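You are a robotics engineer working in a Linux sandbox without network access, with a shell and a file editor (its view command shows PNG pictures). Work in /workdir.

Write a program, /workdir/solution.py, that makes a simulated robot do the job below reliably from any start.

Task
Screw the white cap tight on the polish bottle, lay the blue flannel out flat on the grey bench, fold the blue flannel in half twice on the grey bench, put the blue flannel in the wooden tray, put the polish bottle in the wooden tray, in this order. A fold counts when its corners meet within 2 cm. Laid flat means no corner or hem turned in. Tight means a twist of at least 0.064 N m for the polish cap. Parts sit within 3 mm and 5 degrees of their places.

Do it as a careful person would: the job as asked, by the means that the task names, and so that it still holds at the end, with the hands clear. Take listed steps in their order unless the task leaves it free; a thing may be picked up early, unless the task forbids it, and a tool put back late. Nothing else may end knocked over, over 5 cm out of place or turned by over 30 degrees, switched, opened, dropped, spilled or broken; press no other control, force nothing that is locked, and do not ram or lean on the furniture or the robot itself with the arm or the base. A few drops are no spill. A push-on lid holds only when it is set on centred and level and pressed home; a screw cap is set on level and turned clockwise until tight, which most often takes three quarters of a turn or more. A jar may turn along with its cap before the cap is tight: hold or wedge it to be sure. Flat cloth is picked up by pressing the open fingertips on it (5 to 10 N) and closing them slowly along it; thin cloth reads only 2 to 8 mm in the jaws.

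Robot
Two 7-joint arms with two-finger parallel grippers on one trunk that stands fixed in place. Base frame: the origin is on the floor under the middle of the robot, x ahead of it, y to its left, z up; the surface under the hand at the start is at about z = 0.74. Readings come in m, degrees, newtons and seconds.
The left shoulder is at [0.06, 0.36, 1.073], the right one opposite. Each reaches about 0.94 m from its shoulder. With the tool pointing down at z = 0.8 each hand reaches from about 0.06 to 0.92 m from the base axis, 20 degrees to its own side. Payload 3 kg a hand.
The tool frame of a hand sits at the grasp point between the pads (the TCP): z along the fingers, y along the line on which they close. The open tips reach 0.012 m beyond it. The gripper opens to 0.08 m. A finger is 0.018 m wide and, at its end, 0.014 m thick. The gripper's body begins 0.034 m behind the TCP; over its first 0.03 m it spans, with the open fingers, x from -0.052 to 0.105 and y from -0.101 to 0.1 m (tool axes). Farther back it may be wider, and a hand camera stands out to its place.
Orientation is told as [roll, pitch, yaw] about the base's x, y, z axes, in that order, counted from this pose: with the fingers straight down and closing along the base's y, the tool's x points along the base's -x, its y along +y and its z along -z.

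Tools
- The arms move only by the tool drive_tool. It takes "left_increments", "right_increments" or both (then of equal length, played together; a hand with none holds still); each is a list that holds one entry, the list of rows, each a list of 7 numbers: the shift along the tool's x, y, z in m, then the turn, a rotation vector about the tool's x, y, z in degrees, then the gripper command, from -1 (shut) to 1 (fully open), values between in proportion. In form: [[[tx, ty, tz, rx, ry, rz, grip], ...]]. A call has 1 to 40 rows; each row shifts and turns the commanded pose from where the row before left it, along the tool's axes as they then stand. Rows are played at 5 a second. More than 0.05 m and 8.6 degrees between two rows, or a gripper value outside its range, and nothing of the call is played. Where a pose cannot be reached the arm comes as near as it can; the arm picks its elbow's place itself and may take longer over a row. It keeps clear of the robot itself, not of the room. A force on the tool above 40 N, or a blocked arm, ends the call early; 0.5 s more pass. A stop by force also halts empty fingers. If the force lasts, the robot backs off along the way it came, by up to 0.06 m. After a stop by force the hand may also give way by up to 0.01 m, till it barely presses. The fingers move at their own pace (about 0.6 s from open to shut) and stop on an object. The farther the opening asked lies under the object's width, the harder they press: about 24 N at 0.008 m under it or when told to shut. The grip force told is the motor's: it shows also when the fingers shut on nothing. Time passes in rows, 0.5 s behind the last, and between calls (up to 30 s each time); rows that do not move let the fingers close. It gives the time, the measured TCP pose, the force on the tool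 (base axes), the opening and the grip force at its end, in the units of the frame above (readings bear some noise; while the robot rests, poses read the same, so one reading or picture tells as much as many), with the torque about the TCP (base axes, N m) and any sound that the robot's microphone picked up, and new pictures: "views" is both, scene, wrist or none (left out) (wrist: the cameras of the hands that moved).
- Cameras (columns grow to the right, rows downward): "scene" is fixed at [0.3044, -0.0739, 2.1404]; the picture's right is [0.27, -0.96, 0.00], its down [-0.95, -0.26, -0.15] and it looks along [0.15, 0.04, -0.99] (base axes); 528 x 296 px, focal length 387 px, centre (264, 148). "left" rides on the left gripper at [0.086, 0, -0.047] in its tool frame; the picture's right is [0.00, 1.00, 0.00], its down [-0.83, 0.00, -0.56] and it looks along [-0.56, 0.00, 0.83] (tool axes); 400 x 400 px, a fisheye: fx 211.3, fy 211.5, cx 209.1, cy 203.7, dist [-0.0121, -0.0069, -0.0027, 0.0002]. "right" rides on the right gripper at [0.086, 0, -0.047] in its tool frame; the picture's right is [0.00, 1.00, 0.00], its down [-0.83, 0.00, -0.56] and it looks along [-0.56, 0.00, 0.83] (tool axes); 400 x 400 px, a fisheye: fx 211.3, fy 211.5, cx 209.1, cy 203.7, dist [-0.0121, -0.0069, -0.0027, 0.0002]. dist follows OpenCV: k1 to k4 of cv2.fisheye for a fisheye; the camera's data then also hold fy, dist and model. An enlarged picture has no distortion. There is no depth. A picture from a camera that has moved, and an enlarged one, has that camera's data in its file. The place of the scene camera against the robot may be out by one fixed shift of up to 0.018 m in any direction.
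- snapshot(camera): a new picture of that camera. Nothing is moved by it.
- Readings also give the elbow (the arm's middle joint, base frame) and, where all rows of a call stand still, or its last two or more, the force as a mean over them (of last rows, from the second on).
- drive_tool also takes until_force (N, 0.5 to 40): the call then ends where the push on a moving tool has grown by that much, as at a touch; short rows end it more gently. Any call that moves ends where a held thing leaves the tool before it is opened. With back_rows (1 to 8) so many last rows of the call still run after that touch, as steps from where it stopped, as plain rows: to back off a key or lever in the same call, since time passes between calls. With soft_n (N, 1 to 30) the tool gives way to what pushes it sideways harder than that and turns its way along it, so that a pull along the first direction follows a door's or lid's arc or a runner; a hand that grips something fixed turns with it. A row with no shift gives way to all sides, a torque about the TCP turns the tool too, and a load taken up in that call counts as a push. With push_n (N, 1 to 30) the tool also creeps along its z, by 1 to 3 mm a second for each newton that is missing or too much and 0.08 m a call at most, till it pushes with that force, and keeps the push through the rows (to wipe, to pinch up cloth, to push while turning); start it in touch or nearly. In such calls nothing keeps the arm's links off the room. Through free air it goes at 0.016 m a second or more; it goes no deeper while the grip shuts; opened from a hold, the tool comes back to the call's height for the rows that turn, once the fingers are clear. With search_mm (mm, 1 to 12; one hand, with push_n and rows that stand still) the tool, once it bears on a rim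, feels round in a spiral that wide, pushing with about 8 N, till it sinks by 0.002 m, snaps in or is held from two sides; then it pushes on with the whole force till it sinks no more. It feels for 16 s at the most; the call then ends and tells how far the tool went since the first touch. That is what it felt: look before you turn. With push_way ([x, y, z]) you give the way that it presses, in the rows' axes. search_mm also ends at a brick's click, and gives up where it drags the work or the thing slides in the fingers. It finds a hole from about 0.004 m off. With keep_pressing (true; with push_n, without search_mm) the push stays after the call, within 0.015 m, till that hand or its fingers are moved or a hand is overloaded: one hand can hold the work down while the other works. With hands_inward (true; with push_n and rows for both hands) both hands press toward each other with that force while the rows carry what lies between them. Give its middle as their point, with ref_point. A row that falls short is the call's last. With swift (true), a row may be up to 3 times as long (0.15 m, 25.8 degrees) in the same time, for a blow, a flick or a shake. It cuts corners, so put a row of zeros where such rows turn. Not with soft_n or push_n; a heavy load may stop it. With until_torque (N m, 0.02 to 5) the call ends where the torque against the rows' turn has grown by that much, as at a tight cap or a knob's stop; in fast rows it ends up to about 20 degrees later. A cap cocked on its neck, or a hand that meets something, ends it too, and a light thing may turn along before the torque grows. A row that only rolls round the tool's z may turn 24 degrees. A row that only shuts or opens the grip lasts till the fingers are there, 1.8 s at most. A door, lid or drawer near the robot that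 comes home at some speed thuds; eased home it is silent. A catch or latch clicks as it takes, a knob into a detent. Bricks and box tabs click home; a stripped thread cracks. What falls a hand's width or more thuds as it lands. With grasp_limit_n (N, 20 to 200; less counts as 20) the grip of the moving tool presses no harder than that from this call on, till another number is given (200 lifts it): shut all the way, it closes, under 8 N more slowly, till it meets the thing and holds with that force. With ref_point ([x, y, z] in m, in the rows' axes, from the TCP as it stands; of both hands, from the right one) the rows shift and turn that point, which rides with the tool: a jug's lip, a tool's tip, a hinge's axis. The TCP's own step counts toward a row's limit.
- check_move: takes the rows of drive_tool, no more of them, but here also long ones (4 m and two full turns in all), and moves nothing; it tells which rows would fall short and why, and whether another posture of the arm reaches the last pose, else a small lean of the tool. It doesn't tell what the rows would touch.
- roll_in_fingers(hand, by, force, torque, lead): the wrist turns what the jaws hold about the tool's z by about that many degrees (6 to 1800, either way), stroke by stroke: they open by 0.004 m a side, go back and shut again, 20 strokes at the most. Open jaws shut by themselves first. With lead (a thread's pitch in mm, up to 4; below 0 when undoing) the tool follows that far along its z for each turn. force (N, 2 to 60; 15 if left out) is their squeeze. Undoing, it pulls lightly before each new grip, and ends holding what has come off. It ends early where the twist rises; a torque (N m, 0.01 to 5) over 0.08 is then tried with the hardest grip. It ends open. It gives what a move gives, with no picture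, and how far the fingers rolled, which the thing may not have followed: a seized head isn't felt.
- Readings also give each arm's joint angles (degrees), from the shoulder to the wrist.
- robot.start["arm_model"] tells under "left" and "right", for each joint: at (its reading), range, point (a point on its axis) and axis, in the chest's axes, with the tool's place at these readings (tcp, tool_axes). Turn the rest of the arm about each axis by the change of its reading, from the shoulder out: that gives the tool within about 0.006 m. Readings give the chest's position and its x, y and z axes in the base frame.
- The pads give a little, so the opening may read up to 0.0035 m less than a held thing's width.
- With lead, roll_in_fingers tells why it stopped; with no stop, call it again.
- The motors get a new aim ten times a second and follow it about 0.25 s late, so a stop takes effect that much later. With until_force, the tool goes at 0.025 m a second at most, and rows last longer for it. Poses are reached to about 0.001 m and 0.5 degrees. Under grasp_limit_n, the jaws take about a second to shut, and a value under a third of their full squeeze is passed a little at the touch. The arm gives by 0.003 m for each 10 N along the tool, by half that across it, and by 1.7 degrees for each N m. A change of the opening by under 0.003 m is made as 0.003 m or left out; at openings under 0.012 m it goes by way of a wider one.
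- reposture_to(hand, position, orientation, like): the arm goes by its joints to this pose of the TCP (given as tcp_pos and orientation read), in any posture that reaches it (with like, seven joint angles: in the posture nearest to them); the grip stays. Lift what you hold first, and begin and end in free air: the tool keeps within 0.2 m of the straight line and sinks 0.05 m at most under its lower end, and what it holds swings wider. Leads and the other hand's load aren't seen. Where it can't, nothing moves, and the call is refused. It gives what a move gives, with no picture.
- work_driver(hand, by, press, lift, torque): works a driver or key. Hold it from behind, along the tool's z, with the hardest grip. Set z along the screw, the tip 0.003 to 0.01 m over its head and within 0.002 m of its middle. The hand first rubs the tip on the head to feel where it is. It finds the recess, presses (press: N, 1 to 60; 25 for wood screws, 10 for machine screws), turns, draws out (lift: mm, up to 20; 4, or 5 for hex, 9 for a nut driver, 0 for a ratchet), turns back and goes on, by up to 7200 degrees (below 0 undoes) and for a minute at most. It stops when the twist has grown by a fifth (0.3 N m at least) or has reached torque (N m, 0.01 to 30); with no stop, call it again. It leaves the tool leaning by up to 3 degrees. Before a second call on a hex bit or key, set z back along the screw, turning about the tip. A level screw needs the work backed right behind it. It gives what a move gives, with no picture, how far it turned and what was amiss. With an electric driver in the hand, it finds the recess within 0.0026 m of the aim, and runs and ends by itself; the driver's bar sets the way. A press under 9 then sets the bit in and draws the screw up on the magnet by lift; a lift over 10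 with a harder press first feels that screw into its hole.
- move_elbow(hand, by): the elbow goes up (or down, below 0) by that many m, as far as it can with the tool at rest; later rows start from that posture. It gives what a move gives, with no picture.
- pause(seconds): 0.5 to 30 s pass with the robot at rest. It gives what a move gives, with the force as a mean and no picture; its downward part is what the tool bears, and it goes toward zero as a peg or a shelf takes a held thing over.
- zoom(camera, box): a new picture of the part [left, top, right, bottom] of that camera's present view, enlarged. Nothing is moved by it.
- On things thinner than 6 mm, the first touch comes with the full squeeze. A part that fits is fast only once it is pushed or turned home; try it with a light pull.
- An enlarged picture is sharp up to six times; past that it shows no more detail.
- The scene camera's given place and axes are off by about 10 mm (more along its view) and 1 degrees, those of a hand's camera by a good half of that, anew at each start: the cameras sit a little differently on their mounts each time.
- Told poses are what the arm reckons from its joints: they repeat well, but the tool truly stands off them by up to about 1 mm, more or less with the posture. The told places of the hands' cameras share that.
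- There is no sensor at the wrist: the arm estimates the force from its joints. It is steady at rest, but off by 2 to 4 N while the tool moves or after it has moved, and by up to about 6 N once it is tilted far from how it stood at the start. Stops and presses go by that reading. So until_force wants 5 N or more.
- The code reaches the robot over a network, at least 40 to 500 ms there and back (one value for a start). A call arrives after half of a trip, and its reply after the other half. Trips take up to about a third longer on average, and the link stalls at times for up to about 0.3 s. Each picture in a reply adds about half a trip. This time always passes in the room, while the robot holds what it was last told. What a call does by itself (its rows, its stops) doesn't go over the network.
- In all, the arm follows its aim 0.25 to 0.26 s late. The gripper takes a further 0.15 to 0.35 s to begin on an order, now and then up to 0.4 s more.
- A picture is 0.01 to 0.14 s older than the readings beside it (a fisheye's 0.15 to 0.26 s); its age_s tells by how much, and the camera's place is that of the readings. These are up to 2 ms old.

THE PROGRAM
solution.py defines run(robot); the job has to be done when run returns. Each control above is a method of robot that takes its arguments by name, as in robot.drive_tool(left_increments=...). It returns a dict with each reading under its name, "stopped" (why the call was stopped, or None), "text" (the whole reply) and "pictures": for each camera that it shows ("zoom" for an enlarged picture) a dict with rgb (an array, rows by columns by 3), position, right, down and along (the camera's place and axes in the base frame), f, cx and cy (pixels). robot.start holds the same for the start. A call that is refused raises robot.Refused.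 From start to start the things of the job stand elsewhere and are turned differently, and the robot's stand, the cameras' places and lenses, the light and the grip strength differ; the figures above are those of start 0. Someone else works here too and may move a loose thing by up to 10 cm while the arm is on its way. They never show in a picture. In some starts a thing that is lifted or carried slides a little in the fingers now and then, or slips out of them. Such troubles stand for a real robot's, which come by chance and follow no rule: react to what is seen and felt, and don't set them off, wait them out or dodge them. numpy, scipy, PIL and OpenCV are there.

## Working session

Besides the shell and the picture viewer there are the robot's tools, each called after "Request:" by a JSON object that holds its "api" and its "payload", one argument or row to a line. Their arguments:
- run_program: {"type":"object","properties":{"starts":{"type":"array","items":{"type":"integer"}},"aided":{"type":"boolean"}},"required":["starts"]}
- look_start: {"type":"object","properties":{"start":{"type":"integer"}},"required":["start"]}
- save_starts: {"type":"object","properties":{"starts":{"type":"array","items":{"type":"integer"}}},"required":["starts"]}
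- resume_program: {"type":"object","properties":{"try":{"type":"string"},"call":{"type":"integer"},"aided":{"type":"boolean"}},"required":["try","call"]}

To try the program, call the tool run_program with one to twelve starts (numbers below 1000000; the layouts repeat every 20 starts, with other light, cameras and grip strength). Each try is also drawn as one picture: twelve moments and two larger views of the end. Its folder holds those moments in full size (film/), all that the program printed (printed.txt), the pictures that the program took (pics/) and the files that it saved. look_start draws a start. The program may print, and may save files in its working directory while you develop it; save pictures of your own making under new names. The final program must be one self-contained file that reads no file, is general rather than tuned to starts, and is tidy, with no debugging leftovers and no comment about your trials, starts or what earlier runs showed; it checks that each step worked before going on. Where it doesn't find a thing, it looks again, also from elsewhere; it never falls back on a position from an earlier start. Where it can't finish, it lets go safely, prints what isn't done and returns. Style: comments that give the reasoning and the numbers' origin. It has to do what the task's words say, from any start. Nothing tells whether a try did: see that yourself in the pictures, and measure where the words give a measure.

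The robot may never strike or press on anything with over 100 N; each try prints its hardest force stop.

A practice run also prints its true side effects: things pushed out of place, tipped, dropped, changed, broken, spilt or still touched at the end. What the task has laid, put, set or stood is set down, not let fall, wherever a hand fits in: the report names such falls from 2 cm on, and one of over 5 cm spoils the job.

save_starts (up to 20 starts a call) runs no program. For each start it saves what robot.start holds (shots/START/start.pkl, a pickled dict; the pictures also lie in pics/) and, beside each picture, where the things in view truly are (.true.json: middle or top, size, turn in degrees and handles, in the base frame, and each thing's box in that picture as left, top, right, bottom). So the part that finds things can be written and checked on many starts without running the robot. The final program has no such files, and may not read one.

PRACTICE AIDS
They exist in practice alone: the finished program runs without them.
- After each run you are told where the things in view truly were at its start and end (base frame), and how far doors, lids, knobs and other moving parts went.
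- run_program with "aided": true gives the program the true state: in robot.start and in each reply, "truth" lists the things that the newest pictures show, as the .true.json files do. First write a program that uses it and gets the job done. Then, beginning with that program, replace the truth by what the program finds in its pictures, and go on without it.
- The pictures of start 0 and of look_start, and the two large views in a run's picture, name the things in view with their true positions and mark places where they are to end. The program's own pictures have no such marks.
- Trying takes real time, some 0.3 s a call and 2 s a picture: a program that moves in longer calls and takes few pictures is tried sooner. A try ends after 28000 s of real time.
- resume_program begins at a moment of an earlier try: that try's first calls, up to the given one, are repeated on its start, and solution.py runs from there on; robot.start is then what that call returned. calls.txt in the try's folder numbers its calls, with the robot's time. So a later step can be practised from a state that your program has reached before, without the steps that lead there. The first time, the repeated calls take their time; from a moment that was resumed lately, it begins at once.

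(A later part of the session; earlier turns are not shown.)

```bash
cd /workdir; cat src/a_motion.py src/c_eyes.py
```

```text
import cv2
import numpy as np
from scipy.ndimage import gaussian_filter1d
from scipy.optimize import least_squares
from scipy.spatial.transform import Rotation

LEFT, RIGHT = HANDS = ("left", "right")
SIDE = {LEFT: 1, RIGHT: -1}
OTHER = {LEFT: RIGHT, RIGHT: LEFT}
SHOULDER = {h: np.array([0.06, 0.36 * SIDE[h], 1.073]) for h in HANDS}
BENCH = 0.74            # height of the bench top
TIPS = 0.012            # the fingertips reach this far beyond the TCP
CLEAR = 0.88            # TCP height at which the tips pass over all loose things
PARK = {LEFT: (0.36, 0.62), RIGHT: (0.38, -0.68)}       # where a hand is out of the other's way


class Failed(Exception):
    """A step could not be done; the text says which."""


class Blocked(Failed):
    """A move ended early."""


# ---------------------------------------------------------------- geometry

def unit(v):
    return np.asarray(v, float) / np.linalg.norm(v)


def bearing(v):
    return float(np.degrees(np.arctan2(v[1], v[0])))


def heading(angle):
    return np.array([np.cos(np.radians(angle)), np.sin(np.radians(angle))])


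def leftward(v):
    return np.array([-v[1], v[0]])


def wrap(angle):
    return (angle + 180) % 360 - 180


def pose(xy, z, yaw, lean=(0, 0)):
    """A hand's pose: TCP, yaw (not wrapped, so it tells the way the wrist is wound) and
    lean (level direction in which the fingers point, times their angle from straight down)."""
    return np.array([xy[0], xy[1], z, yaw, lean[0], lean[1]], float)


def moved(q, by=(0, 0), up=0.0, z=None, yaw=None, lean=None):
    return pose(q[:2] + by, q[2] + up if z is None else z,
                q[3] if yaw is None else yaw, q[4:] if lean is None else lean)


def tool_axes(q):
    turn = (Rotation.from_rotvec([q[5], -q[4], 0], degrees=True)
            * Rotation.from_euler("z", q[3], degrees=True))
    return turn.as_matrix() @ np.diag([-1.0, 1.0, -1.0])


def outward(hand, xy):
    return unit(np.asarray(xy)[:2] - SHOULDER[hand][:2])


def yaw_fits(hand, xy, yaw, margin=12):
    """The last joint turns from -209 to 119 degrees, counted from the arm's direction."""
    return -209 + margin <= SIDE[hand] * (yaw - bearing(outward(hand, xy))) <= 119 - margin


def stretch(hand, q):
    """From the shoulder to the wrist's middle, which by the arm model lies 0.21 m behind
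    the TCP and 0.088 m beside the tool's axis."""
    axis = tool_axes(q)[:, 2]
    arm = q[:3] - 0.21 * axis - SHOULDER[hand]
    along = arm @ axis
    return np.hypot(along, np.linalg.norm(arm - along * axis) - 0.088)


def in_reach(hand, q, spare=0.008):
    """The elbow's range lets the wrist be 0.213 to 0.719 m from the shoulder."""
    return 0.213 + 2 * spare <= stretch(hand, q) <= 0.719 - spare


def reaching(hand, q, most=45, way=None):
    """The pose, leaned just so far that the arm reaches it; None if `most` degrees won't do."""
    if way is None:
        way = outward(hand, q) * (1 if stretch(hand, q) > 0.4 else -1)
    for angle in range(most + 1):
        leaned = moved(q, lean=q[4:] + angle * way)
        if in_reach(hand, leaned):
            return leaned
    return None


def kept_over(q, height):
    """The pose, raised so far that the gripper's body and camera stay above this height."""
    corners = np.array([[x, y, z] for x, side, z in ((-0.052, 0.03, -0.034), (-0.032, 0.1, -0.034),
                                                     (0.032, 0.1, -0.034), (0.11, 0.02, -0.04))
                        for y in (-side, side)])
    return moved(q, z=max(q[2], height - (corners @ tool_axes(q)[2]).min()))


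def handier(*places):
    """The hand with the most reach to spare at these places on the bench."""
    return max(HANDS, key=lambda h: min(0.253 - abs(stretch(h, pose(xy, 0.8, 0)) - 0.466) for xy in places))


def fitting_yaw(hand, xy, yaw, near):
    """The yaw, give or take whole turns, that the wrist can take and that is nearest to `near`."""
    fits = [y for y in wrap(yaw) + np.array([-360, 0, 360]) if yaw_fits(hand, xy, y)]
    return min(fits, key=lambda y: abs(y - near), default=None)


# ---------------------------------------------------------------- motion

class Arms:
    """Drives the hands through way points: a pose, (pose, opening) or (None, opening).
    A pose that is too far or too near for the arm is leaned into its reach."""

    def __init__(self, robot):
        self.robot = robot
        self.pose, self.width = {}, {}
        self.note(robot.start)
        self.opening = {h: 0.0 if robot.start[h + "_grasp_force"] > 3 else min(0.08, self.width[h])
                        for h in HANDS}

    def note(self, reply):
        self.reply = reply
        for hand in HANDS:
            if hand + "_tcp_pos" not in reply:
                continue
            tcp = np.array(reply[hand + "_tcp_pos"])
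            turn = Rotation.from_euler("xyz", reply[hand + "_orientation"], degrees=True)
            fingers = turn.apply([0, 0, -1.0])
            level = max(np.hypot(*fingers[:2]), 1e-9)
            lean = fingers[:2] / level * np.degrees(np.arctan2(level, -fingers[2]))
            upright = Rotation.from_rotvec([lean[1], -lean[0], 0], degrees=True).inv() * turn
            wound = bearing(outward(hand, tcp)) + SIDE[hand] * reply[hand + "_joint angles"][6]
            yaw = wound + wrap(upright.as_rotvec(degrees=True)[2] - wound)
            self.pose[hand] = pose(tcp, tcp[2], yaw, lean)
            self.width[hand] = reply[hand + "_width"]
        return reply

    def rows(self, paths, step, turn):
        here = {h: self.pose[h] for h in paths}
        opening = dict(self.opening)
        rows = {h: [] for h in paths}
        for k in range(max(map(len, paths.values()))):
            way = {}
            for hand, path in paths.items():
                point = path[min(k, len(path) - 1)]
                goal, width = point if isinstance(point, tuple) else (point, None)
                leaned = None if goal is None else reaching(hand, goal)
                way[hand] = np.zeros(6) if goal is None else (goal if leaned is None else leaned) - here[hand]
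                opening[hand] = opening[hand] if width is None else width
            count = int(np.ceil(max(1, *(max(np.linalg.norm(w[:3]) / step, np.linalg.norm(w[3:]) / turn)
                                         for w in way.values()))))
            for hand in paths:
                for _ in range(count):
                    axes = tool_axes(here[hand])
                    here[hand] = here[hand] + way[hand] / count
                    spin = Rotation.from_matrix(axes.T @ tool_axes(here[hand])).as_rotvec(degrees=True)
                    shift = axes.T @ way[hand][:3] / count
                    rows[hand].append([float(v) for v in (*shift, *spin, opening[hand] / 0.04 - 1)])
        return rows

    def can(self, paths):
        """Whether the arms reach the whole way without meeting each other or the trunk."""
        rows = self.rows(paths, 0.1, 20)
        reply = self.robot.check_move(**{h + "_increments": [r[:40]] for h, r in rows.items()})
        return "short" not in reply["text"]

    def go(self, paths, step=0.045, turn=7.5, look=False, **options):
        """True if the way was gone to its end."""
        rows = self.rows(paths, step, turn)
        if look:
            # still rows let the arm settle, as the picture is up to 0.26 s older than the readings
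            rows = {h: r + [[0.0] * 6 + r[-1][6:]] * 3 for h, r in rows.items()}
        count = len(next(iter(rows.values())))
        for first in range(0, count, 40):
            part = {h + "_increments": [r[first:first + 40]] for h, r in rows.items()}
            if look and first + 40 >= count:
                part["views"] = "wrist"
            try:
                reply = self.note(self.robot.drive_tool(**part, **options))
            except self.robot.Refused as refusal:
                raise Blocked(f"a move was refused: {refusal}")
            for hand in paths:
                self.opening[hand] = (rows[hand][first:first + 40][-1][6] + 1) * 0.04
            if reply["stopped"] or "out of reach" in reply["text"]:
                return False
        return True

    def must(self, paths, **options):
        if not self.go(paths, **options):
            raise Blocked(self.reply["stopped"] or "a pose was out of reach")

    def park(self, hand):
        here = self.pose[hand]
        yaw = here[3] if yaw_fits(hand, PARK[hand], here[3], 25) else 0
        if np.linalg.norm(here[:2] - PARK[hand]) > 0.02:
            up = moved(here, (0, 0.02 * SIDE[hand]), z=max(here[2], CLEAR + 0.05))
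            self.must({hand: [up, pose(PARK[hand], 1.0, yaw)]}, turn=8.4)

# ---------------------------------------------------------------- looking

SURVEY = 1.115          # TCP height from which a hand's camera takes in the whole flannel
HOVER = 0.86            # TCP height for a last look at a corner; the heap is up to 0.08 high


class Eyes:
    def __init__(self, arms):
        self.arms = arms
        self.error = {h: np.zeros(6) for h in HANDS}
        self.pads, self.white = dict.fromkeys(HANDS), {}

    def corrected(self, hand, picture):
        return remounted(dict(picture, tool=tool_axes(self.arms.pose[hand])), self.error[hand])

    def picture(self, hand):
        """The picture that came with the last move, or a new one."""
        reply = self.arms.reply
        if hand not in reply.get("pictures", {}):
            reply = self.arms.robot.snapshot(camera=hand)
        return self.corrected(hand, reply["pictures"][hand])

    def enlarged(self, hand, picture, middle, radius, z=BENCH):
        ring = [[*(np.asarray(middle)[:2] + radius * heading(a)), z] for a in range(0, 360, 30)]
        pixels = project(picture, ring)
        size = int(np.clip(np.ptp(pixels, axis=0).max(), 66, 300))
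        left, top = np.clip((pixels.min(0) + pixels.max(0) - size) / 2, 0, 400 - size).astype(int).tolist()
        reply = self.arms.robot.zoom(camera=hand, box=[left, top, left + size, top + size])
        return self.corrected(hand, reply["pictures"]["zoom"])

    def calibrate(self):
        """Finds each camera's true place and the bench's colour in it. Returns the last pictures."""
        taken = {h: [] for h in HANDS}
        # low enough for the pads to stand against the bench, and turned so that the background changes
        for x, y, z, yaw in [(0.44, 0.27, 0.97, 0), (0.40, 0.20, 0.95, -10), (0.42, 0.22, 0.95, 25),
                             (0.60, 0.30, 0.96, 35), (0.56, 0.20, 0.97, 5), (0.44, 0.20, 1.10, 0),
                             (0.62, 0.22, 0.95, 20), (0.38, 0.30, 0.95, 45), (0.44, 0.20, 1.10, 0)]:
            self.arms.must({h: [(pose((x, SIDE[h] * y - 0.05), z, -SIDE[h] * yaw), 0.08)] for h in HANDS},
                           look=True)
            for hand in HANDS:
                taken[hand].append(self.picture(hand))
                pads = z > 1 and not self.pads[hand] and find_pads(taken[hand], self.arms.pose[hand][:3])
                if pads:
                    error, _, misfit = fit_mount(pads)
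                    if misfit < 11:
                        self.pads[hand], self.error[hand] = pads, error
            if all(self.pads.values()):
                break
        pictures = {h: self.picture(h) for h in HANDS}
        for hand in HANDS:
            plan = Plan([pictures[hand]], (0.65, -0.15), (0.2, 0.35), grain=0.003)
            tint = plan.tint(0)[plan.seen]
            white = np.median(tint, 0)
            for width in (0.25, 0.15, 0.08):
                white = np.median(tint[np.abs(tint - white).max(1) < width], 0)
            self.white[hand] = white
        return pictures

    def survey(self, hand, middle, radius, yaw=None, aside=0.0, height=SURVEY):
        """Takes the hand's camera over a place. Returns its picture."""
        arms = self.arms
        arms.park(OTHER[hand])
        yaw = arms.pose[hand][3] if yaw is None else yaw
        while not yaw_fits(hand, middle, yaw, 30):
            yaw -= np.sign(yaw - bearing(outward(hand, middle))) * 10
        # the camera rides 0.086 m behind the TCP and sees 20 degrees behind itself
        behind = max(min(0.06, radius), radius - 0.35 * (height - BENCH))
        goal = pose(middle + heading(yaw) * (0.086 - behind) + heading(yaw + 90) * aside, height, yaw)
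        goal[0] = max(goal[0], 0.32)        # clear of the trunk
        while not in_reach(hand, goal):
            goal = moved(goal, 0.01 * outward(hand, goal) * (-1 if stretch(hand, goal) > 0.4 else 1))
        arms.must({hand: [moved(arms.pose[hand], z=max(CLEAR, arms.pose[hand][2])), goal]}, turn=8.4, look=True)
        return self.picture(hand)


class Site:
    """The bench's `front` edge and the tray. The flannel is worked on to the right of y = `left`."""

    def __init__(self, eyes):
        self.eyes = eyes
        self.pictures = eyes.calibrate()
        self.front = np.mean([front_edge(self.pictures[h], eyes.white[h]) for h in HANDS])
        trays = [find_tray(self.pictures[h], eyes.white[h]) for h in HANDS]
        self.tray = next(filter(None, trays), Tray((self.front + 0.3, 0), 0))
        self.look_at_tray()

    def look_at_tray(self):
        for shift in ((0, 0), (-0.05, 0.15), (-0.05, -0.15), (0, 0.3)):
            middle = self.tray.middle + shift
            hand = handier(middle)
            tray = find_tray(self.eyes.survey(hand, middle, 0.2, 0), self.eyes.white[hand])
            if tray:
                self.tray, self.left = tray, tray.right - 0.02
                return
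        raise Failed("the tray is not to be seen")
```

```bash
cd /workdir; sed -n 1,300p src/d_cloth.py
```

```text
# ---------------------------------------------------------------- the flannel

SHORT, LONG = 0.314, 0.392      # the flannel's sides
INSET = 0.029                   # from a corner's tip to the middle of a pinch: both fingertips lie on the cloth
SPAN = 0.034                    # opening for that pinch
HELD = 0.0015                   # two plies read 0.002 or more, empty jaws 0.001 or less


class Hold:
    """A pinched corner: `twist` is the hand's yaw less the bearing of the corner's bisector."""

    def __init__(self, twist, span):
        self.twist, self.span = twist, span


class Flannel:
    def __init__(self, arms, eyes, site):
        self.arms, self.eyes, self.site = arms, eyes, site
        self.middle, self.radius = np.array([site.front + 0.23, site.left - 0.2]), 0.2

    def look(self, yaw=None, aside=0.0, hand=RIGHT):
        """The flannel's outline, seen from above."""
        for _ in range(4):
            self.picture = picture = self.eyes.survey(hand, self.middle, self.radius, yaw, aside)
            white = self.eyes.white[hand]
            rough = flannel_outline(Plan([picture], self.middle, 0.4, grain=0.002), white)
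            if rough is None:
                raise Failed("the flannel is not to be seen")
            middle, radius = cv2.minEnclosingCircle(rough.astype("f4"))
            whole = open_view(picture, on_bench(middle + (rough - middle) * 1.06)).all()
            self.middle, self.radius = np.array(middle), radius + 0.02
            if whole:
                break
        sharp = self.eyes.enlarged(hand, picture, self.middle, self.radius)
        self.plan = Plan([picture, sharp], self.middle, self.radius + 0.02)
        outline = flannel_outline(self.plan, white)
        keep('look', self.plan.rgb.astype('u1'), self.plan.origin, outline)  # DEV
        return outline

    def close_look(self, hand, xy, z=BENCH + 0.002):
        """The outline round a place in the hand's present picture."""
        plan = Plan([self.eyes.picture(hand)], xy, 0.1, z)
        outline = flannel_outline(plan, self.eyes.white[hand])
        keep('near', plan.rgb.astype('u1'), plan.origin, outline)  # DEV
        if outline is None:
            raise Failed("the flannel is not where it was")
        return outline

    def corner_near(self, hand, tip, within=0.06):
        near = [c for c in holds_on(self.close_look(hand, tip), tip) if np.linalg.norm(c.tip - tip) < within]
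        return min(near, key=lambda c: c.flaw + np.linalg.norm(c.tip - tip) / 0.015, default=None)

    def press(self, hand, q, lowest=BENCH + TIPS - 0.004):
        """Sets the fingertips down on what lies under pose q."""
        arms = self.arms
        start = max(q[2], lowest + 0.014)
        arms.must({hand: [moved(q, z=start + 0.02), moved(q, z=start)]})
        arms.go({hand: [moved(q, z=lowest)]}, step=0.002, until_force=5)

    def stroke(self, hand, by, opening, push):
        """Opens or shuts the jaws slowly while the tips press on the cloth and the hand moves `by`."""
        here, before = self.arms.pose[hand], self.arms.opening[hand]
        count = max(4, int(abs(opening - before) / 0.004))
        path = [(moved(here, by * k / count), before + (opening - before) * k / count) for k in range(count + 1)]
        return self.arms.go({hand: [None] + path}, push_n=push)

    def pinch(self, hand, tip, way, twist, inset=INSET, span=SPAN):
        """Pinches up the cloth at a corner. The hand moves inward by half the opening as it
        shuts, so that the rest of the cloth stays where it is. True if the jaws hold it."""
        arms = self.arms
        q = pose(tip + inset * way, 0.76, twist + bearing(way))
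        q[3] = arms.pose[hand][3] + wrap(q[3] - arms.pose[hand][3])
        arms.must({hand: [(moved(q, z=0.82), span)]})
        self.press(hand, q)
        self.stroke(hand, way * span / 2, 0.0, 7)
        return arms.go({hand: [moved(arms.pose[hand], up=0.025)]}) and arms.width[hand] > HELD

    def way_over(self, hand, corner, twist):
        yaw = min((bearing(corner.way) + twist + k for k in (-360, 0, 360)),
                  key=lambda y: abs(SIDE[hand] * (y - bearing(outward(hand, corner.tip))) + 45))
        above = pose(corner.tip + INSET * corner.way, HOVER, yaw)
        here = self.arms.pose[hand]
        return [(moved(here, z=max(here[2], HOVER)), SPAN), moved(above, z=max(HOVER, min(here[2], 0.95))), above]

    def take(self, hand, corner, twists):
        """Tries to pinch a corner with each hand yaw in turn, looking closely before each try."""
        for twist in twists:
            path = self.way_over(hand, corner, twist)
            if not self.arms.can({hand: path}):
                continue
            self.arms.must({hand: path}, look=True)
            corner = self.corner_near(hand, corner.tip)
            if corner is None:
                return None
            print('take', hand, twist, _r(corner.tip), _r(corner.way), corner.flaw); cloth()  # DEV
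            if self.pinch(hand, corner.tip, corner.way, twist):
                return Hold(twist, SPAN)
        return None

    def unpinch(self, hand, way, span):
        """Sets a pinch down and undoes it: the opening fingertips spread the cloth out again."""
        arms = self.arms
        # coming down inward turns the dangling tip outward, so that it isn't tucked under
        here = moved(arms.pose[hand], way * 0.02, z=BENCH + TIPS + 0.004)
        arms.must({hand: [here]}, step=0.005)
        arms.go({hand: [moved(here, z=BENCH + TIPS - 0.004)]}, step=0.002, until_force=5)
        self.stroke(hand, -way * (span / 2 + 0.026), span, 5)
        arms.must({hand: [moved(arms.pose[hand], up=0.04)]})

    def check_held(self):
        if min(self.arms.width.values()) < HELD:
            raise Failed("the flannel is not in both hands")

    def let_go(self):
        """Lowers whatever part of the flannel is still held onto the middle of its place, and opens."""
        arms, site = self.arms, self.site
        holding = [h for h in HANDS if arms.opening[h] < 0.002 and arms.width[h] > HELD]
        empty = [h for h in HANDS if h not in holding and arms.pose[h][2] < 0.95]
        if empty:
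            arms.go({h: [(moved(arms.pose[h], (0, 0.02 * SIDE[h]), up=0.04), 0.04)] for h in empty})
        if len(holding) == 1:
            arms.park(OTHER[holding[0]])
        if any(arms.pose[h][2] > 0.8 for h in holding):
            middle = np.mean([arms.pose[h][:2] for h in holding], 0)
            by = np.array([site.front + 0.2, site.left - 0.15]) - middle
            by *= next((k for k in (1, 0.75, 0.5, 0.25) if all(
                reaching(h, moved(arms.pose[h], k * by, z=0.79, lean=(0, 0)), 25) is not None for h in holding)), 0)
            arms.go({h: [moved(arms.pose[h], 0.6 * by), moved(arms.pose[h], by, z=0.79)] for h in holding}, step=0.03)
            self.middle, self.radius = middle + by, 0.3
        if holding:
            arms.go({h: [(None, 0.04)] * 3 + [moved(arms.pose[h], z=CLEAR)] for h in holding})

    def push_aside(self):
        """Slides the heap away from the tray, to lay bare what its edge covers."""
        sheet = Sheet(self.look())
        self.slide(sheet, np.array([sheet.middle[0], max(sheet.middle[1] - 0.08, self.site.left - 0.32)]), 0)

    def choose_pair(self, outline, tried):
        """Two places with a short hem between them, for the left and the right hand."""
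        holds = holds_on(outline, SHOULDER[LEFT][:2])
        if area(outline) > 0.7 * SHORT * LONG:
            sheet = Sheet(outline)
            return [min(holds, key=lambda c: np.linalg.norm(c.tip - sheet.corners[k])) for k in (0, 3)]

        def cost(pair):
            a, b = pair
            chord, askew = np.linalg.norm(a.tip - b.tip), abs(wrap(bearing(b.tip - a.tip) + 90))
            between = (a.index - b.index) % len(outline) * 0.001
            # one free hem runs straight and is about as long as the short side
            hem = min(behind + 8 * (1 - chord / length) + max(0, 0.26 - length, length - 0.33) / 0.05
                      for length, behind in ((between, 0), (len(outline) * 0.001 - between, 2)))
            failed = sum(np.linalg.norm(c.tip - tip) < 0.02 for c in pair for tip in tried)
            return (a.flaw + b.flaw + askew / 90 + hem + np.linalg.norm(a.tip - SHOULDER[LEFT][:2]) / 0.05
                    + 2 * failed + 100 * (askew > 115) + 1000 * max(0, 0.15 - chord))

        return min(((a, b) for a in holds for b in holds if a.index != b.index), key=cost)

    def bring_near(self, corner):
        """The right hand drags a corner to where the left one reaches it."""
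        site = self.site
        hold = self.take(RIGHT, corner, (90, 0, 90))
        if hold:
            here = self.arms.pose[RIGHT]
            goal = np.array([site.front + 0.09, site.left - 0.04])
            goal = here[:2] + unit(goal - here[:2]) * min(np.linalg.norm(goal - here[:2]),
                                                          np.linalg.norm(here[:2] - SHOULDER[LEFT][:2]) - 0.72)
            self.arms.must({RIGHT: [moved(here, z=0.79), pose(goal, 0.79, here[3])]}, step=0.03)
            self.unpinch(RIGHT, heading(here[3] - hold.twist), hold.span)

    def hang_and_lay(self, a, b):
        arms, site = self.arms, self.site
        holds = {RIGHT: self.take(RIGHT, b, (0, -90, 0))}
        if not holds[RIGHT]:
            return
        here = arms.pose[RIGHT]
        twists = (-90, 0, -90) if holds[RIGHT].twist == 0 else (0, -90, 0)
        aside = unit(unit(b.tip - a.tip) + [0, -1.5])
        for shift in (0, 0.04, 0.04, 0.04):
            here = moved(here, shift * aside)
            arms.must({RIGHT: [moved(here, z=0.80, lean=-30 * aside)]}, step=0.025)
            path = self.way_over(LEFT, a, twists[0])
            if arms.can({LEFT: path + [moved(path[-1], 0.03 * a.way, z=0.76)]}):
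                break
        holds[LEFT] = self.take(LEFT, a, twists)
        if not holds[LEFT]:
            self.arms.park(LEFT)
            arms.must({RIGHT: [moved(here, z=0.78)]})
            self.unpinch(RIGHT, heading(here[3] - holds[RIGHT].twist), SPAN)
            return
        # Up and round until the hands stand side by side, leaning apart so that the arms keep clear.
        start = {h: arms.pose[h] for h in HANDS}
        middle, gap = (start[LEFT] + start[RIGHT])[:2] / 2, (start[LEFT] - start[RIGHT])[:2]
        yaw = {h: -135 * SIDE[h] + holds[h].twist for h in HANDS}
        hang = np.array([max(site.front - 0.02, 0.25), site.left - SHORT / 2])
        paths = {h: [] for h in HANDS}
        for share, z, lean in [(0, 0.82, 15), (0.15, 0.95, 22), (0.55, 1.08, 22), (1, 1.13, 10)]:
            across = heading(bearing(gap) + min(1, 1.6 * share) * wrap(90 - bearing(gap)))
            apart = np.linalg.norm(gap) + share * max(0, 0.23 - np.linalg.norm(gap))
            for h in HANDS:
                paths[h].append(pose(middle + share * (hang - middle) + SIDE[h] * across * apart / 2, z,
                                     start[h][3] + share * (yaw[h] - start[h][3]),
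                                     -SIDE[h] * unit(across + [0, 1.5]) * (lean if share or h == LEFT else 28)))
        arms.must(paths, step=0.035)
        arms.go({RIGHT: [moved(arms.pose[RIGHT], (0, arms.pose[LEFT][1] - 0.37 - arms.pose[RIGHT][1]))]},
                step=0.004, until_force=6)
        self.check_held()
        apart = arms.pose[LEFT][1] - arms.pose[RIGHT][1] - 0.004
        depth = LONG if apart < 0.295 else SHORT
        print('apart', apart, arms.width)  # DEV
        y = {LEFT: site.left - 0.035, RIGHT: site.left - 0.035 - apart}
        end = site.front + 0.02 + depth - 0.035
        while reaching(LEFT, pose((end + 0.015, y[LEFT]), 0.755, 0), 17) is None:
            end -= 0.005
        x = hang[0]
        way = [(x, BENCH + depth - 0.03), (x, BENCH + depth - 0.14), (x + 0.08, BENCH + depth - 0.21),
               (end - 0.04, 0.788), (end, 0.777)]
        # close to the trunk the fingers point back, or the elbows would have to fold too far
        paths = {h: [pose((x, y[h]), z, yaw[h], (-np.clip((0.35 - x) * 220, 0, 22), 0)) for x, z in way]
                 for h in HANDS}
        lean = reaching(LEFT, pose((end + 0.015, y[LEFT]), 0.755, 0), 17)[4:]
        paths[LEFT][-2:] = [moved(q, lean=lean) for q in paths[LEFT][-2:]]
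        arms.must(paths, step=0.03)
        for hand in HANDS:
            self.unpinch(hand, heading(-135 * SIDE[hand]), holds[hand].span)
        self.middle, self.radius = np.array([end - depth / 2 + 0.03, (y[LEFT] + y[RIGHT]) / 2]), 0.27

    def rub(self, hand, start, end):
        """Drags the top ply from one place to another under the shut fingertips."""
        arms = self.arms
        yaw = fitting_yaw(hand, start, bearing(outward(hand, start)), 0)
        leans = [reaching(hand, pose(xy, BENCH + TIPS, yaw), 25) for xy in (start, end)]
        if any(lean is None for lean in leans):
            raise Failed("a corner of the flannel is out of reach")
        q = pose(start, 0.768, yaw, max((r[4:] for r in leans), key=np.linalg.norm))
        arms.must({hand: [(moved(arms.pose[hand], z=max(arms.pose[hand][2], CLEAR)), 0.0), moved(q, z=CLEAR)]})
        self.press(hand, q)
        arms.go({hand: [None, moved(arms.pose[hand], end - start)]}, step=0.005, push_n=5)
        arms.must({hand: [moved(arms.pose[hand], z=HOVER)]}, look=True)

    def draw_out(self, sheet):
        """Pulls out a wrinkle by the corner that lies farthest short of its place."""
        sides = np.roll(sheet.corners, -1, 0) - sheet.corners
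        missing = np.maximum([SHORT, LONG, SHORT, LONG] - np.linalg.norm(sides, axis=1), 0)
        stretched = sides * (missing / np.linalg.norm(sides, axis=1))[:, None]
        out = np.array([unit(corner - sheet.middle) for corner in sheet.corners])
        pulls = np.roll(stretched, 1, 0) - stretched + sheet.gaps[:, None] * out
        k = np.argmax(np.linalg.norm(pulls, axis=1) * [0.5, 0.5, 1, 1])
        start = sheet.corners[k] - (0.016 + sheet.gaps[k]) * out[k]
        self.rub(RIGHT, start, start + 1.2 * pulls[k])

    def draw_on(self, sheet, by):
        """Slides the flannel farther onto the bench under the open fingertips, at its far hem."""
        arms = self.arms
        start = sheet.corners[2:].mean(0) - 0.022 * sheet.ahead
        q = pose(start, 0.768, 0)
        lean = reaching(RIGHT, moved(q, (by, 0), z=BENCH + TIPS), way=np.array([1.0, 0]))[4:]
        arms.must({RIGHT: [(moved(q, z=CLEAR, lean=lean), 0.08)]}, turn=8.4)
        self.press(RIGHT, moved(q, lean=lean))
        arms.go({RIGHT: [None, moved(arms.pose[RIGHT], (by, 0))]}, step=0.008, push_n=7)
        arms.must({RIGHT: [moved(arms.pose[RIGHT], z=HOVER)]})

    def spread(self, tries=16):
        """Lays the flannel flat with its long sides pointing away. Returns it as a Sheet."""
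        mended, tried, laid = 0, [], False
        for _ in range(tries):
            outline = self.look()
            cloth('look')  # DEV
            sheet = Sheet(outline)
            print('# sheet', _r([sheet.length, sheet.width, sheet.dent]), _r(sheet.gaps), _r(sheet.points, 0), _r(sheet.corners))  # DEV
            # a corner that has only slid inward keeps its point; one that is turned in is cut off straight
            tucked = np.any((sheet.gaps > 0.011) & (sheet.points > 148)) or sheet.gaps.max() > 0.03
            slack = np.array([LONG - sheet.length, SHORT - sheet.width])
            whole = not tucked and -0.012 < slack.min() and slack.max() < 0.035 and sheet.dent < 0.015
            overhangs = sheet.corners[:2, 0].min() < self.site.front + 0.012
            short_of = self.site.front + 0.015 + LONG - sheet.corners[2:, 0].min()
            try:
                if laid and overhangs and short_of > 0.008 and abs(slack[1]) < 0.02 and sheet.length > 0.17:
                    laid = False
                    self.draw_on(sheet, short_of + 0.005)
                elif whole and slack.max() < 0.01 and sheet.dent < 0.01 and sheet.gaps.max() < (0.018 if mended else 0.014):
                    return sheet
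                elif whole and mended < 2:
                    mended += 1
                    self.draw_out(sheet)
                else:
                    a, b = self.choose_pair(outline, tried)
                    mended, laid = 0, in_reach(LEFT, pose(a.tip + (INSET + SPAN / 2) * a.way, 0.752, 0))
                    if laid:
                        tried += [a.tip, b.tip]
                        self.hang_and_lay(a, b)
                    else:
                        self.bring_near(a)
            except Failed as trouble:
                print('# trouble', trouble)  # DEV
                self.let_go()
        raise Failed("the flannel is not laid flat")

    # ------------------------------------------------------------ folding
```

```bash
cd /workdir; sed -n 300,580p src/d_cloth.py; cat src/f_job.py dev/exp_full.py dev/hook.py dev/box.py dev/mk.sh
```

```text
    # ------------------------------------------------------------ folding

    def measure(self, sheet):
        """Two more looks, one from beside the last and one turned round, tell how the camera
        is tilted and turned on its mount, and so the corners' places to about a millimetre."""
        yaw = self.arms.pose[RIGHT][3]
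        views = [(self.picture, sheet.corners)]
        to_body = np.sign(heading(yaw + 90) @ (SHOULDER[RIGHT][:2] + [0.45, 0] - sheet.middle))
        turned = yaw + 180 * np.sign(bearing(outward(RIGHT, sheet.middle)) + 45 - yaw)
        for yaw, aside in ((yaw, 0.17 * to_body), (turned, 0)):
            corners = Sheet(self.look(yaw, aside)).corners
            views.append((self.picture, corners))
        error, corners, misfit = fit_mount(self.eyes.pads[RIGHT], views)
        C = cloth('flat')[:, :2]; C = C[np.argsort([(bearing(p - C.mean(0)) - 90) % 360 for p in C])]  # DEV
        keep('views', self.eyes.pads[RIGHT], views)  # DEV
        print('# mount', _r(1000 * error, 1), round(misfit, 1), _r(1000 * (corners - C), 0))  # DEV
        self.eyes.error[RIGHT] = error
        sheet.place(corners)

    def carry(self, stages, step):
        """Takes both hands through the stages, and checks that they still hold the flannel."""
        paths = {h: [reaching(h, stage[h]) for stage in stages] for h in HANDS}
        if any(q is None for path in paths.values() for q in path):
            raise Failed("the fold is out of reach")
        self.arms.must({h: [kept_over(q, 0.004 + (RIM if h == LEFT else BENCH)) for q in path]
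                        for h, path in paths.items()}, step=step, turn=6, look=True)
        cloth('carry')  # DEV
        self.check_held()

    def gather(self, grasp, span):
        """Sets the hands' fingertips down, and shuts them slowly while they press on the cloth."""
        arms = self.arms
        arms.must({h: [(moved(grasp[h], up=0.04), span), moved(grasp[h], up=0.013)] for h in grasp})
        for hand in grasp:
            arms.go({hand: [moved(grasp[hand], up=-0.004)]}, step=0.002, until_force=5)
        for _ in range(3):
            before = min(arms.opening[h] for h in grasp)
            shutting = [(None, width) for width in np.linspace(before, 0, 2 + int(before / 0.005))]
            if arms.go({h: [None] + shutting + [None] * 2 for h in grasp}, push_n=7):
                break
        cloth('swept')  # DEV

    def fold_once(self, sheet):
        """Pinches up the middle line at both hems, lifts it till the halves hang together, and
        draws them onto the bench over its front edge, which combs both plies taut."""
        arms, site = self.arms, self.site
        near_left, near_right, far_right, far_left = sheet.corners
        ends = {LEFT: near_left + unit(far_left - near_left) * LONG / 2,
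                RIGHT: near_right + unit(far_right - near_right) * LONG / 2}
        left = unit(ends[LEFT] - ends[RIGHT])
        grasp = {h: pose(ends[h] - SIDE[h] * left * 0.016, BENCH + TIPS, bearing(left) - 180 * (h == LEFT))
                 for h in HANDS}
        grasp[LEFT] = reaching(LEFT, grasp[LEFT], 21, -left)
        if grasp[LEFT] is None:
            raise Failed("the flannel lies out of the left hand's reach")
        arms.must({h: [(moved(grasp[h], z=0.95), 0.052), moved(grasp[h], z=0.80)] for h in HANDS}, turn=8.4)
        self.gather(grasp, 0.052)
        start = dict(arms.pose)
        apart = np.linalg.norm((start[LEFT] - start[RIGHT])[:2])
        y = {LEFT: site.left - 0.03, RIGHT: site.left - 0.03 - apart}
        top, hang, end = BENCH + LONG / 2 + 0.03, max(site.front - 0.025, 0.24), site.front + LONG / 2 + 0.01
        self.carry([{h: moved(start[h], z=0.775) for h in HANDS}], 0.025)
        self.carry([{h: moved(start[h], z=top) for h in HANDS}]
                   + [{h: pose((x, y[h]), z, -90 * SIDE[h]) for h in HANDS} for x, z in [
            (start[LEFT][0], top), ((start[LEFT][0] + hang) / 2, top), (hang, top), (hang, V['zhang']),
            (site.front + 0.02, V['zedge']), (site.front + 0.08, V['zdrag']), (end, V['zdrag'])]], 0.02)
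        arms.must({h: [(None, 0.03)] * 3 + [moved(arms.pose[h], z=CLEAR)] for h in HANDS})
        self.middle, self.radius = np.array([end - LONG / 4, y[LEFT] - apart / 2]), 0.21

    def slide(self, sheet, middle, turn):
        """Slides and turns the folded flannel under the open fingertips: the plies grip each
        other better than the bench, so they move as one."""
        arms, site = self.arms, self.site
        # the fingertips stand apart along the longer side, with the wrist in the middle of its range
        easiest = bearing(outward(RIGHT, sheet.middle)) + 45 - turn / 2
        yaw = easiest + wrap(2 * (bearing(sheet.ahead) + 90 * (sheet.length > sheet.width) - easiest)) / 2
        if not (yaw_fits(RIGHT, sheet.middle, yaw) and yaw_fits(RIGHT, middle, yaw + turn)):
            yaw = easiest
        q = pose(sheet.middle, 0.77, yaw)
        arms.must({RIGHT: [(moved(arms.pose[RIGHT], z=max(arms.pose[RIGHT][2], CLEAR)), 0.08), moved(q, z=CLEAR)]}, turn=8.4)
        self.press(RIGHT, q)
        here = arms.pose[RIGHT]
        # it turns where its corners stay clear of the tray and on the bench
        radius = np.hypot(sheet.length, sheet.width) / 2
        free = np.array([max(here[0], site.front + radius), min(here[1], site.left - radius)])
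        path = [pose(free, here[2], yaw), pose(free, here[2], yaw + turn)] if abs(turn) > 20 else []
        arms.go({RIGHT: [None] + path + [pose(middle, here[2], yaw + turn)]}, step=0.01, turn=5, push_n=4)
        arms.must({RIGHT: [moved(arms.pose[RIGHT], z=CLEAR)]})
        self.middle = middle

    def square_corner(self, hand, guess, a, b):
        """Where two edges meet in the hand's picture; a and b point inward along them."""
        outline = self.close_look(hand, guess, BENCH + 0.003)
        near = outline[np.linalg.norm(outline - guess, axis=1) < 0.09]
        if len(near) == 0:
            raise Failed("a corner of the flannel is not to be seen")
        inside = near[(near @ (a + b)).argmin()] + 0.03 * (a + b)
        return edge_along(outline, inside, -a) + edge_along(outline, inside, -b) - inside

    def fold_again(self, sheet):
        """Sweeps up the near end of both plies and lays it on the far end. `spine` is the hand
        on the side of the first fold; it leans aside, as the hands are only 0.14 m apart."""
        arms, spine, ahead, left = self.arms, self.spine, sheet.ahead, sheet.left
        corners, targets = dict(zip(HANDS, sheet.corners[:2])), dict(zip(HANDS, sheet.corners[:1:-1]))
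        span, over = V['span'], V['over']
        inset = {h: V['sinset'] if h == spine else V['inset'] for h in HANDS}

        def at(hand, xy, z, pitch=0):
            return pose(xy, z, bearing(left) - 180 * (hand == LEFT), -SIDE[hand] * lean[hand] * left + pitch * ahead)

        def over_corner(hand, z):
            return at(hand, corners[hand] + (over + span / 2) * ahead - SIDE[hand] * inset[hand] * left, z, V['tilt'])

        # the least lean at which the arms keep clear of each other with 0.006 m to spare
        for on_fold, on_hems in ((14, 0), (18, 0), (21, 0), (21, 5), (21, 10), (21, 15), (21, 20)):
            lean = {spine: on_fold if spine == RIGHT else 14, OTHER[spine]: on_hems}
            way = [(0, 0.05, 0.93), (0, -0.003, 0.84), (0, -0.003, 0.755), (0.1, -0.003, 0.85), (0.17, -0.003, 0.77)]
            if arms.can({h: [moved(over_corner(h, z), x * ahead + SIDE[h] * y * left) for x, y, z in way] for h in HANDS}):
                break
        print('# lean', lean)  # DEV
        for hand in (RIGHT, LEFT):
            here, above = arms.pose[hand], over_corner(hand, 0.84)
            arms.must({hand: [(moved(here, z=max(here[2], CLEAR)), span), moved(above, 0.05 * SIDE[hand] * left, z=0.9),
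                              above]}, turn=8.4, look=True)
            corners[hand] = self.square_corner(hand, corners[hand], ahead, -SIDE[hand] * left)
        self.gather({h: over_corner(h, BENCH + TIPS) for h in HANDS}, span)
        print('# swept', _r(corners[RIGHT]), _r(corners[LEFT]), arms.width)  # DEV
        start, held = dict(arms.pose), span + over
        apart = (start[LEFT] - start[RIGHT])[:2] @ left
        # The far end is drawn nearer till the left hand can reach it.
        drawn = 0.0
        while drawn < 0.12 and reaching(LEFT, at(LEFT, targets[LEFT] - (drawn + span / 2 + 0.01) * ahead, 0.77), 12) is None:
            drawn += 0.005
        radius = SHORT / 2 - held

        def height(angle):
            return max(V['zrel'], BENCH + TIPS + 0.9 * radius * np.sin(angle))

        self.carry([{h: at(h, start[h][:2] + (radius * (1 - np.cos(a)) - back) * ahead, height(a)) for h in HANDS}
                    for back, a in zip([0] + [drawn] * 4, np.radians([0, 0, 30, 60, 90]))], 0.02)
        targets = {h: targets[h] - (drawn + span / 2) * ahead for h in HANDS}
        free = OTHER[spine]
        for angles in ([70, 45], [25, 0]):
            targets = {h: self.square_corner(h, targets[h], -ahead, -SIDE[h] * left) for h in HANDS}
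            left = unit(targets[LEFT] - targets[RIGHT])
            ahead = -leftward(left)
            print('# target', _r(targets[RIGHT]), _r(targets[LEFT]))  # DEV
            end = {free: targets[free] - SIDE[free] * (inset[free] + V['inward']) * left}
            end[spine] = end[free] + SIDE[spine] * apart * left
            self.carry([{h: at(h, end[h] - (held + V['short'] + radius * (1 - np.cos(a))) * ahead, height(a),
                               -V['pitch'] * np.cos(a)) for h in HANDS} for a in np.radians(angles)], 0.015)
        here = dict(arms.pose)
        arms.must({h: [(None, 0.08)] * 4 for h in HANDS}, look=True)
        cloth('opened')  # DEV
        if V['wipe']:
            arms.must({h: [moved(here[h], -0.01 * ahead, z=V['wipe']), moved(here[h], (0.04 + held + 0.015) * ahead, z=V['wipe'])]
                       for h in HANDS}, step=0.008, look=True)
            cloth('wiped')  # DEV
        arms.must({h: [moved(arms.pose[h], 0.02 * SIDE[h] * left, z=CLEAR)] for h in HANDS})
        self.middle, self.radius = (targets[LEFT] + targets[RIGHT]) / 2 - SHORT / 4 * ahead, 0.15

    def turn_for_second_fold(self, sheet):
        """Turns the strip so that the end where its lower ply stands out is the near one.
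        Returns it with the hand on the side of its fold."""
        site = self.site
        middle = np.array([max(site.front + 0.015, 0.345) + SHORT / 2, site.left - 0.015 - LONG / 4])
        self.slide(sheet, middle, wrap(90 * SIDE[self.spine] - bearing(sheet.ahead)))

    def measures(self, sheet, *sides):
        """Whether the sheet is a clean rectangle with these sides."""
        off = np.sort([sheet.length, sheet.width]) - np.sort(sides)
        return np.all((-0.016 < off) & (off < 0.014)) and sheet.gaps.max() < 0.02 and sheet.dent < 0.015

    def attempt(self, step, sheet, before, after):
        """Does a step, and again while it has left the flannel as it was. Returns the new Sheet."""
        for _ in range(3):
            try:
                step(sheet)
            except Failed as trouble:
                print('# trouble', trouble)  # DEV
                self.let_go()
            sheet = Sheet(self.look())
            cloth(step.__name__)  # DEV
            print('# sheet', _r([sheet.length, sheet.width, sheet.dent]), _r(sheet.gaps), _r(sheet.corners))  # DEV
            if self.measures(sheet, *after):
                return sheet
            if not self.measures(sheet, *before):
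                break
        raise Failed("a fold of the flannel has not come out even")

    def fold(self, sheet):
        """Folds the flat flannel twice. Returns it as a Sheet."""
        self.measure(sheet)
        corners = sheet.corners
        self.spine = LEFT if (corners[0] + corners[3] - corners[1] - corners[2]) @ sheet.ahead > 0 else RIGHT
        print('# skew', unit(corners[0] + corners[3] - corners[1] - corners[2]) @ sheet.ahead)  # DEV
        flat, once, twice = (LONG, SHORT), (LONG / 2, SHORT), (LONG / 2, SHORT / 2)
        sheet = self.attempt(self.fold_once, sheet, flat, once)
        sheet = self.attempt(self.turn_for_second_fold, sheet, once, once)
        return self.attempt(self.fold_again, sheet, once, twice)

    def spread_and_fold(self):
        """A fold that comes out uneven is undone by laying the flannel out anew."""
        for _ in range(3):
            sheet = self.spread()
            try:
                return self.fold(sheet)
            except Failed as trouble:
                print('# trouble', trouble)  # DEV
                self.let_go()
        raise Failed("the flannel's folds do not come out even")

    # ------------------------------------------------------------ into the tray

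    def draw_in(self, sheet, along, span):
        """Pinches the last fold, which faces the tray, and draws the flannel over the rim by it.
        The pinch is narrow: a wide one takes more of the top ply than of the bottom one, and
        then pulls the top ply off the others."""
        arms, tray = self.arms, self.site.tray
        left = sheet.left
        edge = edge_along(sheet.outline, sheet.middle, left)
        end = pose(tray.at(along, SHORT / 4 - 0.016), 0.77, bearing(tray.along))
        hand = RIGHT if in_reach(RIGHT, pose(edge, BENCH + TIPS, 0)) and reaching(RIGHT, end, 12) is not None else LEFT
        arms.park(OTHER[hand])
        above = pose(edge - (span / 2 - 0.006) * left, 0.82, bearing(sheet.ahead), -2 * left)
        arms.must({hand: [(moved(arms.pose[hand], z=max(arms.pose[hand][2], 0.93)), span), moved(above, z=0.93), above]},
                  turn=8.4, look=True)
        seen = edge_along(self.close_look(hand, edge, BENCH + 0.008), sheet.middle, left)
        print('# transfer', hand, _r(seen - edge))  # DEV
        self.press(hand, moved(above, seen - edge, z=0.772 + 0.02 * (tray.outside(edge) < 0.01)))
        # The finger on the cloth stays put, pinning the plies, while the other sweeps the fold up to it.
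        here, count = arms.pose[hand], round(span / 0.004)
        shut = [(moved(here, -left * min(span * k / count, span - 0.007) / 2), span * max(0, 1 - (k + 1) / count))
                for k in range(count + 1)]
        arms.go({hand: [None] * 4 + shut + [None] * 2}, push_n=14)
        arms.must({hand: [moved(arms.pose[hand], up=0.02, lean=(0, 0))]})
        cloth('scoop')  # DEV
        if arms.width[hand] < HELD:
            raise Failed("the folded flannel is not in the jaws")
        # the hand stays high till the trailing edge is over the rim
        way = (end - arms.pose[hand])[:2]
        arms.must({hand: [moved(end, -share * way, z=z) for share, z in ((0.92, 0.812), (0.3, 0.812), (0.13, 0.805), (0, end[2]))]},
                  step=0.012)
        cloth('down')  # DEV
        arms.must({hand: [(None, 0.024)] * 3 + [moved(end, z=CLEAR)]}, step=0.02)
        self.middle = tray.at(along, 0)

    def into_tray(self, sheet):
        """Lays the folded flannel in the tray's near end. Returns its outline there."""
        site = self.site
        site.look_at_tray()
        along = LONG / 4 + 0.023 - TRAY[0] / 2
        for span in (0.023, 0.023, 0.028, 0.034):
            tray = site.tray
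            try:
                if tray.outside(sheet.outline).min() > 0:
                    beside = tray.at(along, -TRAY[1] / 2 - 0.04 - SHORT / 4)
                    facing = sheet.ahead if sheet.length < sheet.width else -sheet.left
                    turn = wrap(bearing(-tray.across) - bearing(facing))
                    if abs(turn) > 5 or np.linalg.norm(sheet.middle - beside) > 0.015:
                        self.slide(sheet, beside, turn)
                        sheet = Sheet(self.look())
                cloth('slid')  # DEV
                self.draw_in(sheet, along, span)
            except Failed as trouble:
                print('# trouble', trouble)  # DEV
                self.let_go()
            site.look_at_tray()
            sheet = Sheet(self.look(hand=handier(self.middle)))
            cloth('tray')  # DEV
            print('# outside', site.tray.outside(sheet.outline).max(), _r([sheet.length, sheet.width, sheet.dent]), _r(sheet.gaps))  # DEV
            if site.tray.outside(sheet.outline).max() < 0:
                return sheet.outline
        raise Failed("the flannel does not lie in the tray")


# ---------------------------------------------------------------- the job

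def run(robot):
    arms = Arms(robot)
    eyes = Eyes(arms)
    undone = ["screw the cap on", "lay the flannel flat", "fold the flannel twice",
              "put the flannel in the tray", "put the bottle in the tray"]
    try:
        site = Site(eyes)
        print('cal', {h: _r(1000 * e, 1) for h, e in eyes.error.items()}, eyes.white, 'site', site.front, site.left, _r(site.tray.middle), bearing(site.tray.along))  # DEV
        flannel = Flannel(arms, eyes, site)
        bottle = Bottle(arms, eyes, site, flannel)
        bottle.close()
        undone.pop(0)
        bottle.stand_aside()
        sheet = flannel.spread_and_fold()
        del undone[:2]
        outline = flannel.into_tray(sheet)
        undone.pop(0)
        bottle.into_tray(outline)
        undone.pop(0)
    except Failed as trouble:
        print("FAILED", trouble)
    for hand in HANDS:
        arms.go({hand: [(moved(arms.pose[hand], z=max(arms.pose[hand][2], 0.95)), 0.08)]})
    if undone:
        print("Not done:", "; ".join(undone))
def run(robot): _run(Spy(robot))

import time as _time, pickle as _pickle, os as _os, sys as _sys
_L=[]; _D=[]; TRUTH={}
def print(*a):
    _L.append(" ".join(str(x) for x in a)); open("log.txt","w").write("\n".join(_L)+"\n")
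def _r(v,n=3): return np.round(np.asarray(v,float),n).tolist()
def _see(r):
    for t in r.get('truth') or []: TRUTH[t['name']]=t
def cloth(tag=''):
    f=TRUTH.get('blue flannel')
    if not f: return None
    C=np.array(f['own_corners'])
    print('S',tag,C.tolist(),f['lies_open'],f['top_z'],'sides',[round(float(np.linalg.norm(C[i]-C[(i+1)%4])),3) for i in range(4)]); return C
def things(tag):
    c,b=TRUTH.get('polish cap'),TRUTH.get('polish bottle')
    if c and b: print('T',tag,'cap',c['centre'],c['tilt'],'bot',b['centre'],b['tilt'],'rel',(c['yaw']-b['yaw'])%360)
def keep(tag,*things):
    _D.append((tag,things,dict(TRUTH))); _pickle.dump(_D,open('keep.pkl','wb'))
class Spy:
    def __init__(s,robot): s.r=robot; s.start=robot.start; s.Refused=robot.Refused; s.n=0; s.t=robot.start.get('time_s',0); _see(robot.start)
    def __getattr__(s,name):
        def call(**kw):
            t0=_time.time(); r=getattr(s.r,name)(**kw); s.n+=1; _see(r)
            for k,p in (r.get('pictures') or {}).items(): cv2.imwrite('c%03d_%s.jpg'%(s.n,k),p['rgb'][:,:,::-1],[1,92])
            f=_sys._getframe(1)
            while f.f_code.co_name in('go','must','can','note'): f=f.f_back
            tag='%d %s:%s'%(s.n,f.f_code.co_name,f.f_lineno)
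            ex=' | '.join(l for l in r['text'].split('\n') if not l.startswith(('left_','right_','chest','time_s','left joints','right joints','stopped','stops so far')))
            if name=='check_move': print(tag,'check',ex[:200])
            elif 'time_s' in r and 'left_tcp_pos' in r:
                hs=[h for h in HANDS if h+'_increments' in kw or kw.get('hand')==h] or HANDS
                print(tag,'t%.0f+%.1f(%.0f)'%(r['time_s'],r['time_s']-s.t,_time.time()-t0),*['%s%s%s w%.1f F%s'%(h[0],_r(r[h+'_tcp_pos']),np.round(r[h+'_orientation']).astype(int).tolist(),1000*r[h+'_width'],np.round(r[h+'_contact_force']).astype(int).tolist()) for h in hs],(r['stopped'] or '')[:110],ex[:220]); s.t=r['time_s']
            return r
        return call
import re as _re
START=int((_re.findall(r"start(\d+)",_os.getcwd()) or [0])[-1])
def RUN(): return int(_re.findall(r"(\d+)_start",_os.getcwd())[-1]) if '_start' in _os.getcwd() else int(_os.environ.get('N',48))
V=dict(zhang=0.82,zedge=0.78,zdrag=0.765,span=0.044,over=-0.005,tilt=3,inset=0.024,sinset=0.022,slean=14,clean=0,zrel=0.775,inward=0.003,short=0.013,pitch=0,wipe=0.763,tspan=0.034)
_run=run
def sandbox(robot,log):
    """log: the 'cal' line (and the '# mount' error) of the try that is resumed"""
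    robot=Spy(robot); arms=Arms(robot); eyes=Eyes(arms)
    eyes.error={LEFT:np.array(log[0])*1e-3,RIGHT:np.array(log[1])*1e-3}; eyes.white={LEFT:np.array(log[2]),RIGHT:np.array(log[3])}
    s=Site.__new__(Site); s.eyes=eyes; s.pictures={}; s.front=log[4]; s.tray=Tray(log[5],log[6]); s.left=s.tray.right-0.02
    return arms,eyes,s,Flannel(arms,eyes,s)
L290=([-1.0,2.9,-3.3,3.3,-1.0,-3.9],[-9.3,-3.0,4.7,2.4,-3.3,0.5],[0.0132,-0.0419],[-0.0011,-0.0221],0.26,(0.544,-0.04),-3)
def report(F,tag):
    sheet=Sheet(F.look()); cloth(tag); print('# sheet', _r([sheet.length, sheet.width, sheet.dent]), _r(sheet.gaps), _r(sheet.corners)); return sheet
L960=([-2.9,4.6,-1.2,0.7,-0.8,-2.7],[3.4,-3.6,0.0,-1.0,-3.1,-4.1],[0.015,-0.0435],[-0.0188,-0.030],0.311,(0.634,-0.013),-12.65)
L961=([3.7,0.4,-2.3,-7.6,0.1,5.3],[1.7,1.4,-1.2,2.3,-5.6,9.4],[0.1119,-0.1136],[0.0421,-0.0911],0.313,(0.621,0.022),2.38)
cd /workdir; cat src/*.py dev/hook.py dev/box.py dev/exp.py > solution.py; python3 -c "import ast;ast.parse(open('solution.py').read())"
python3 dev/names.py solution.py
```

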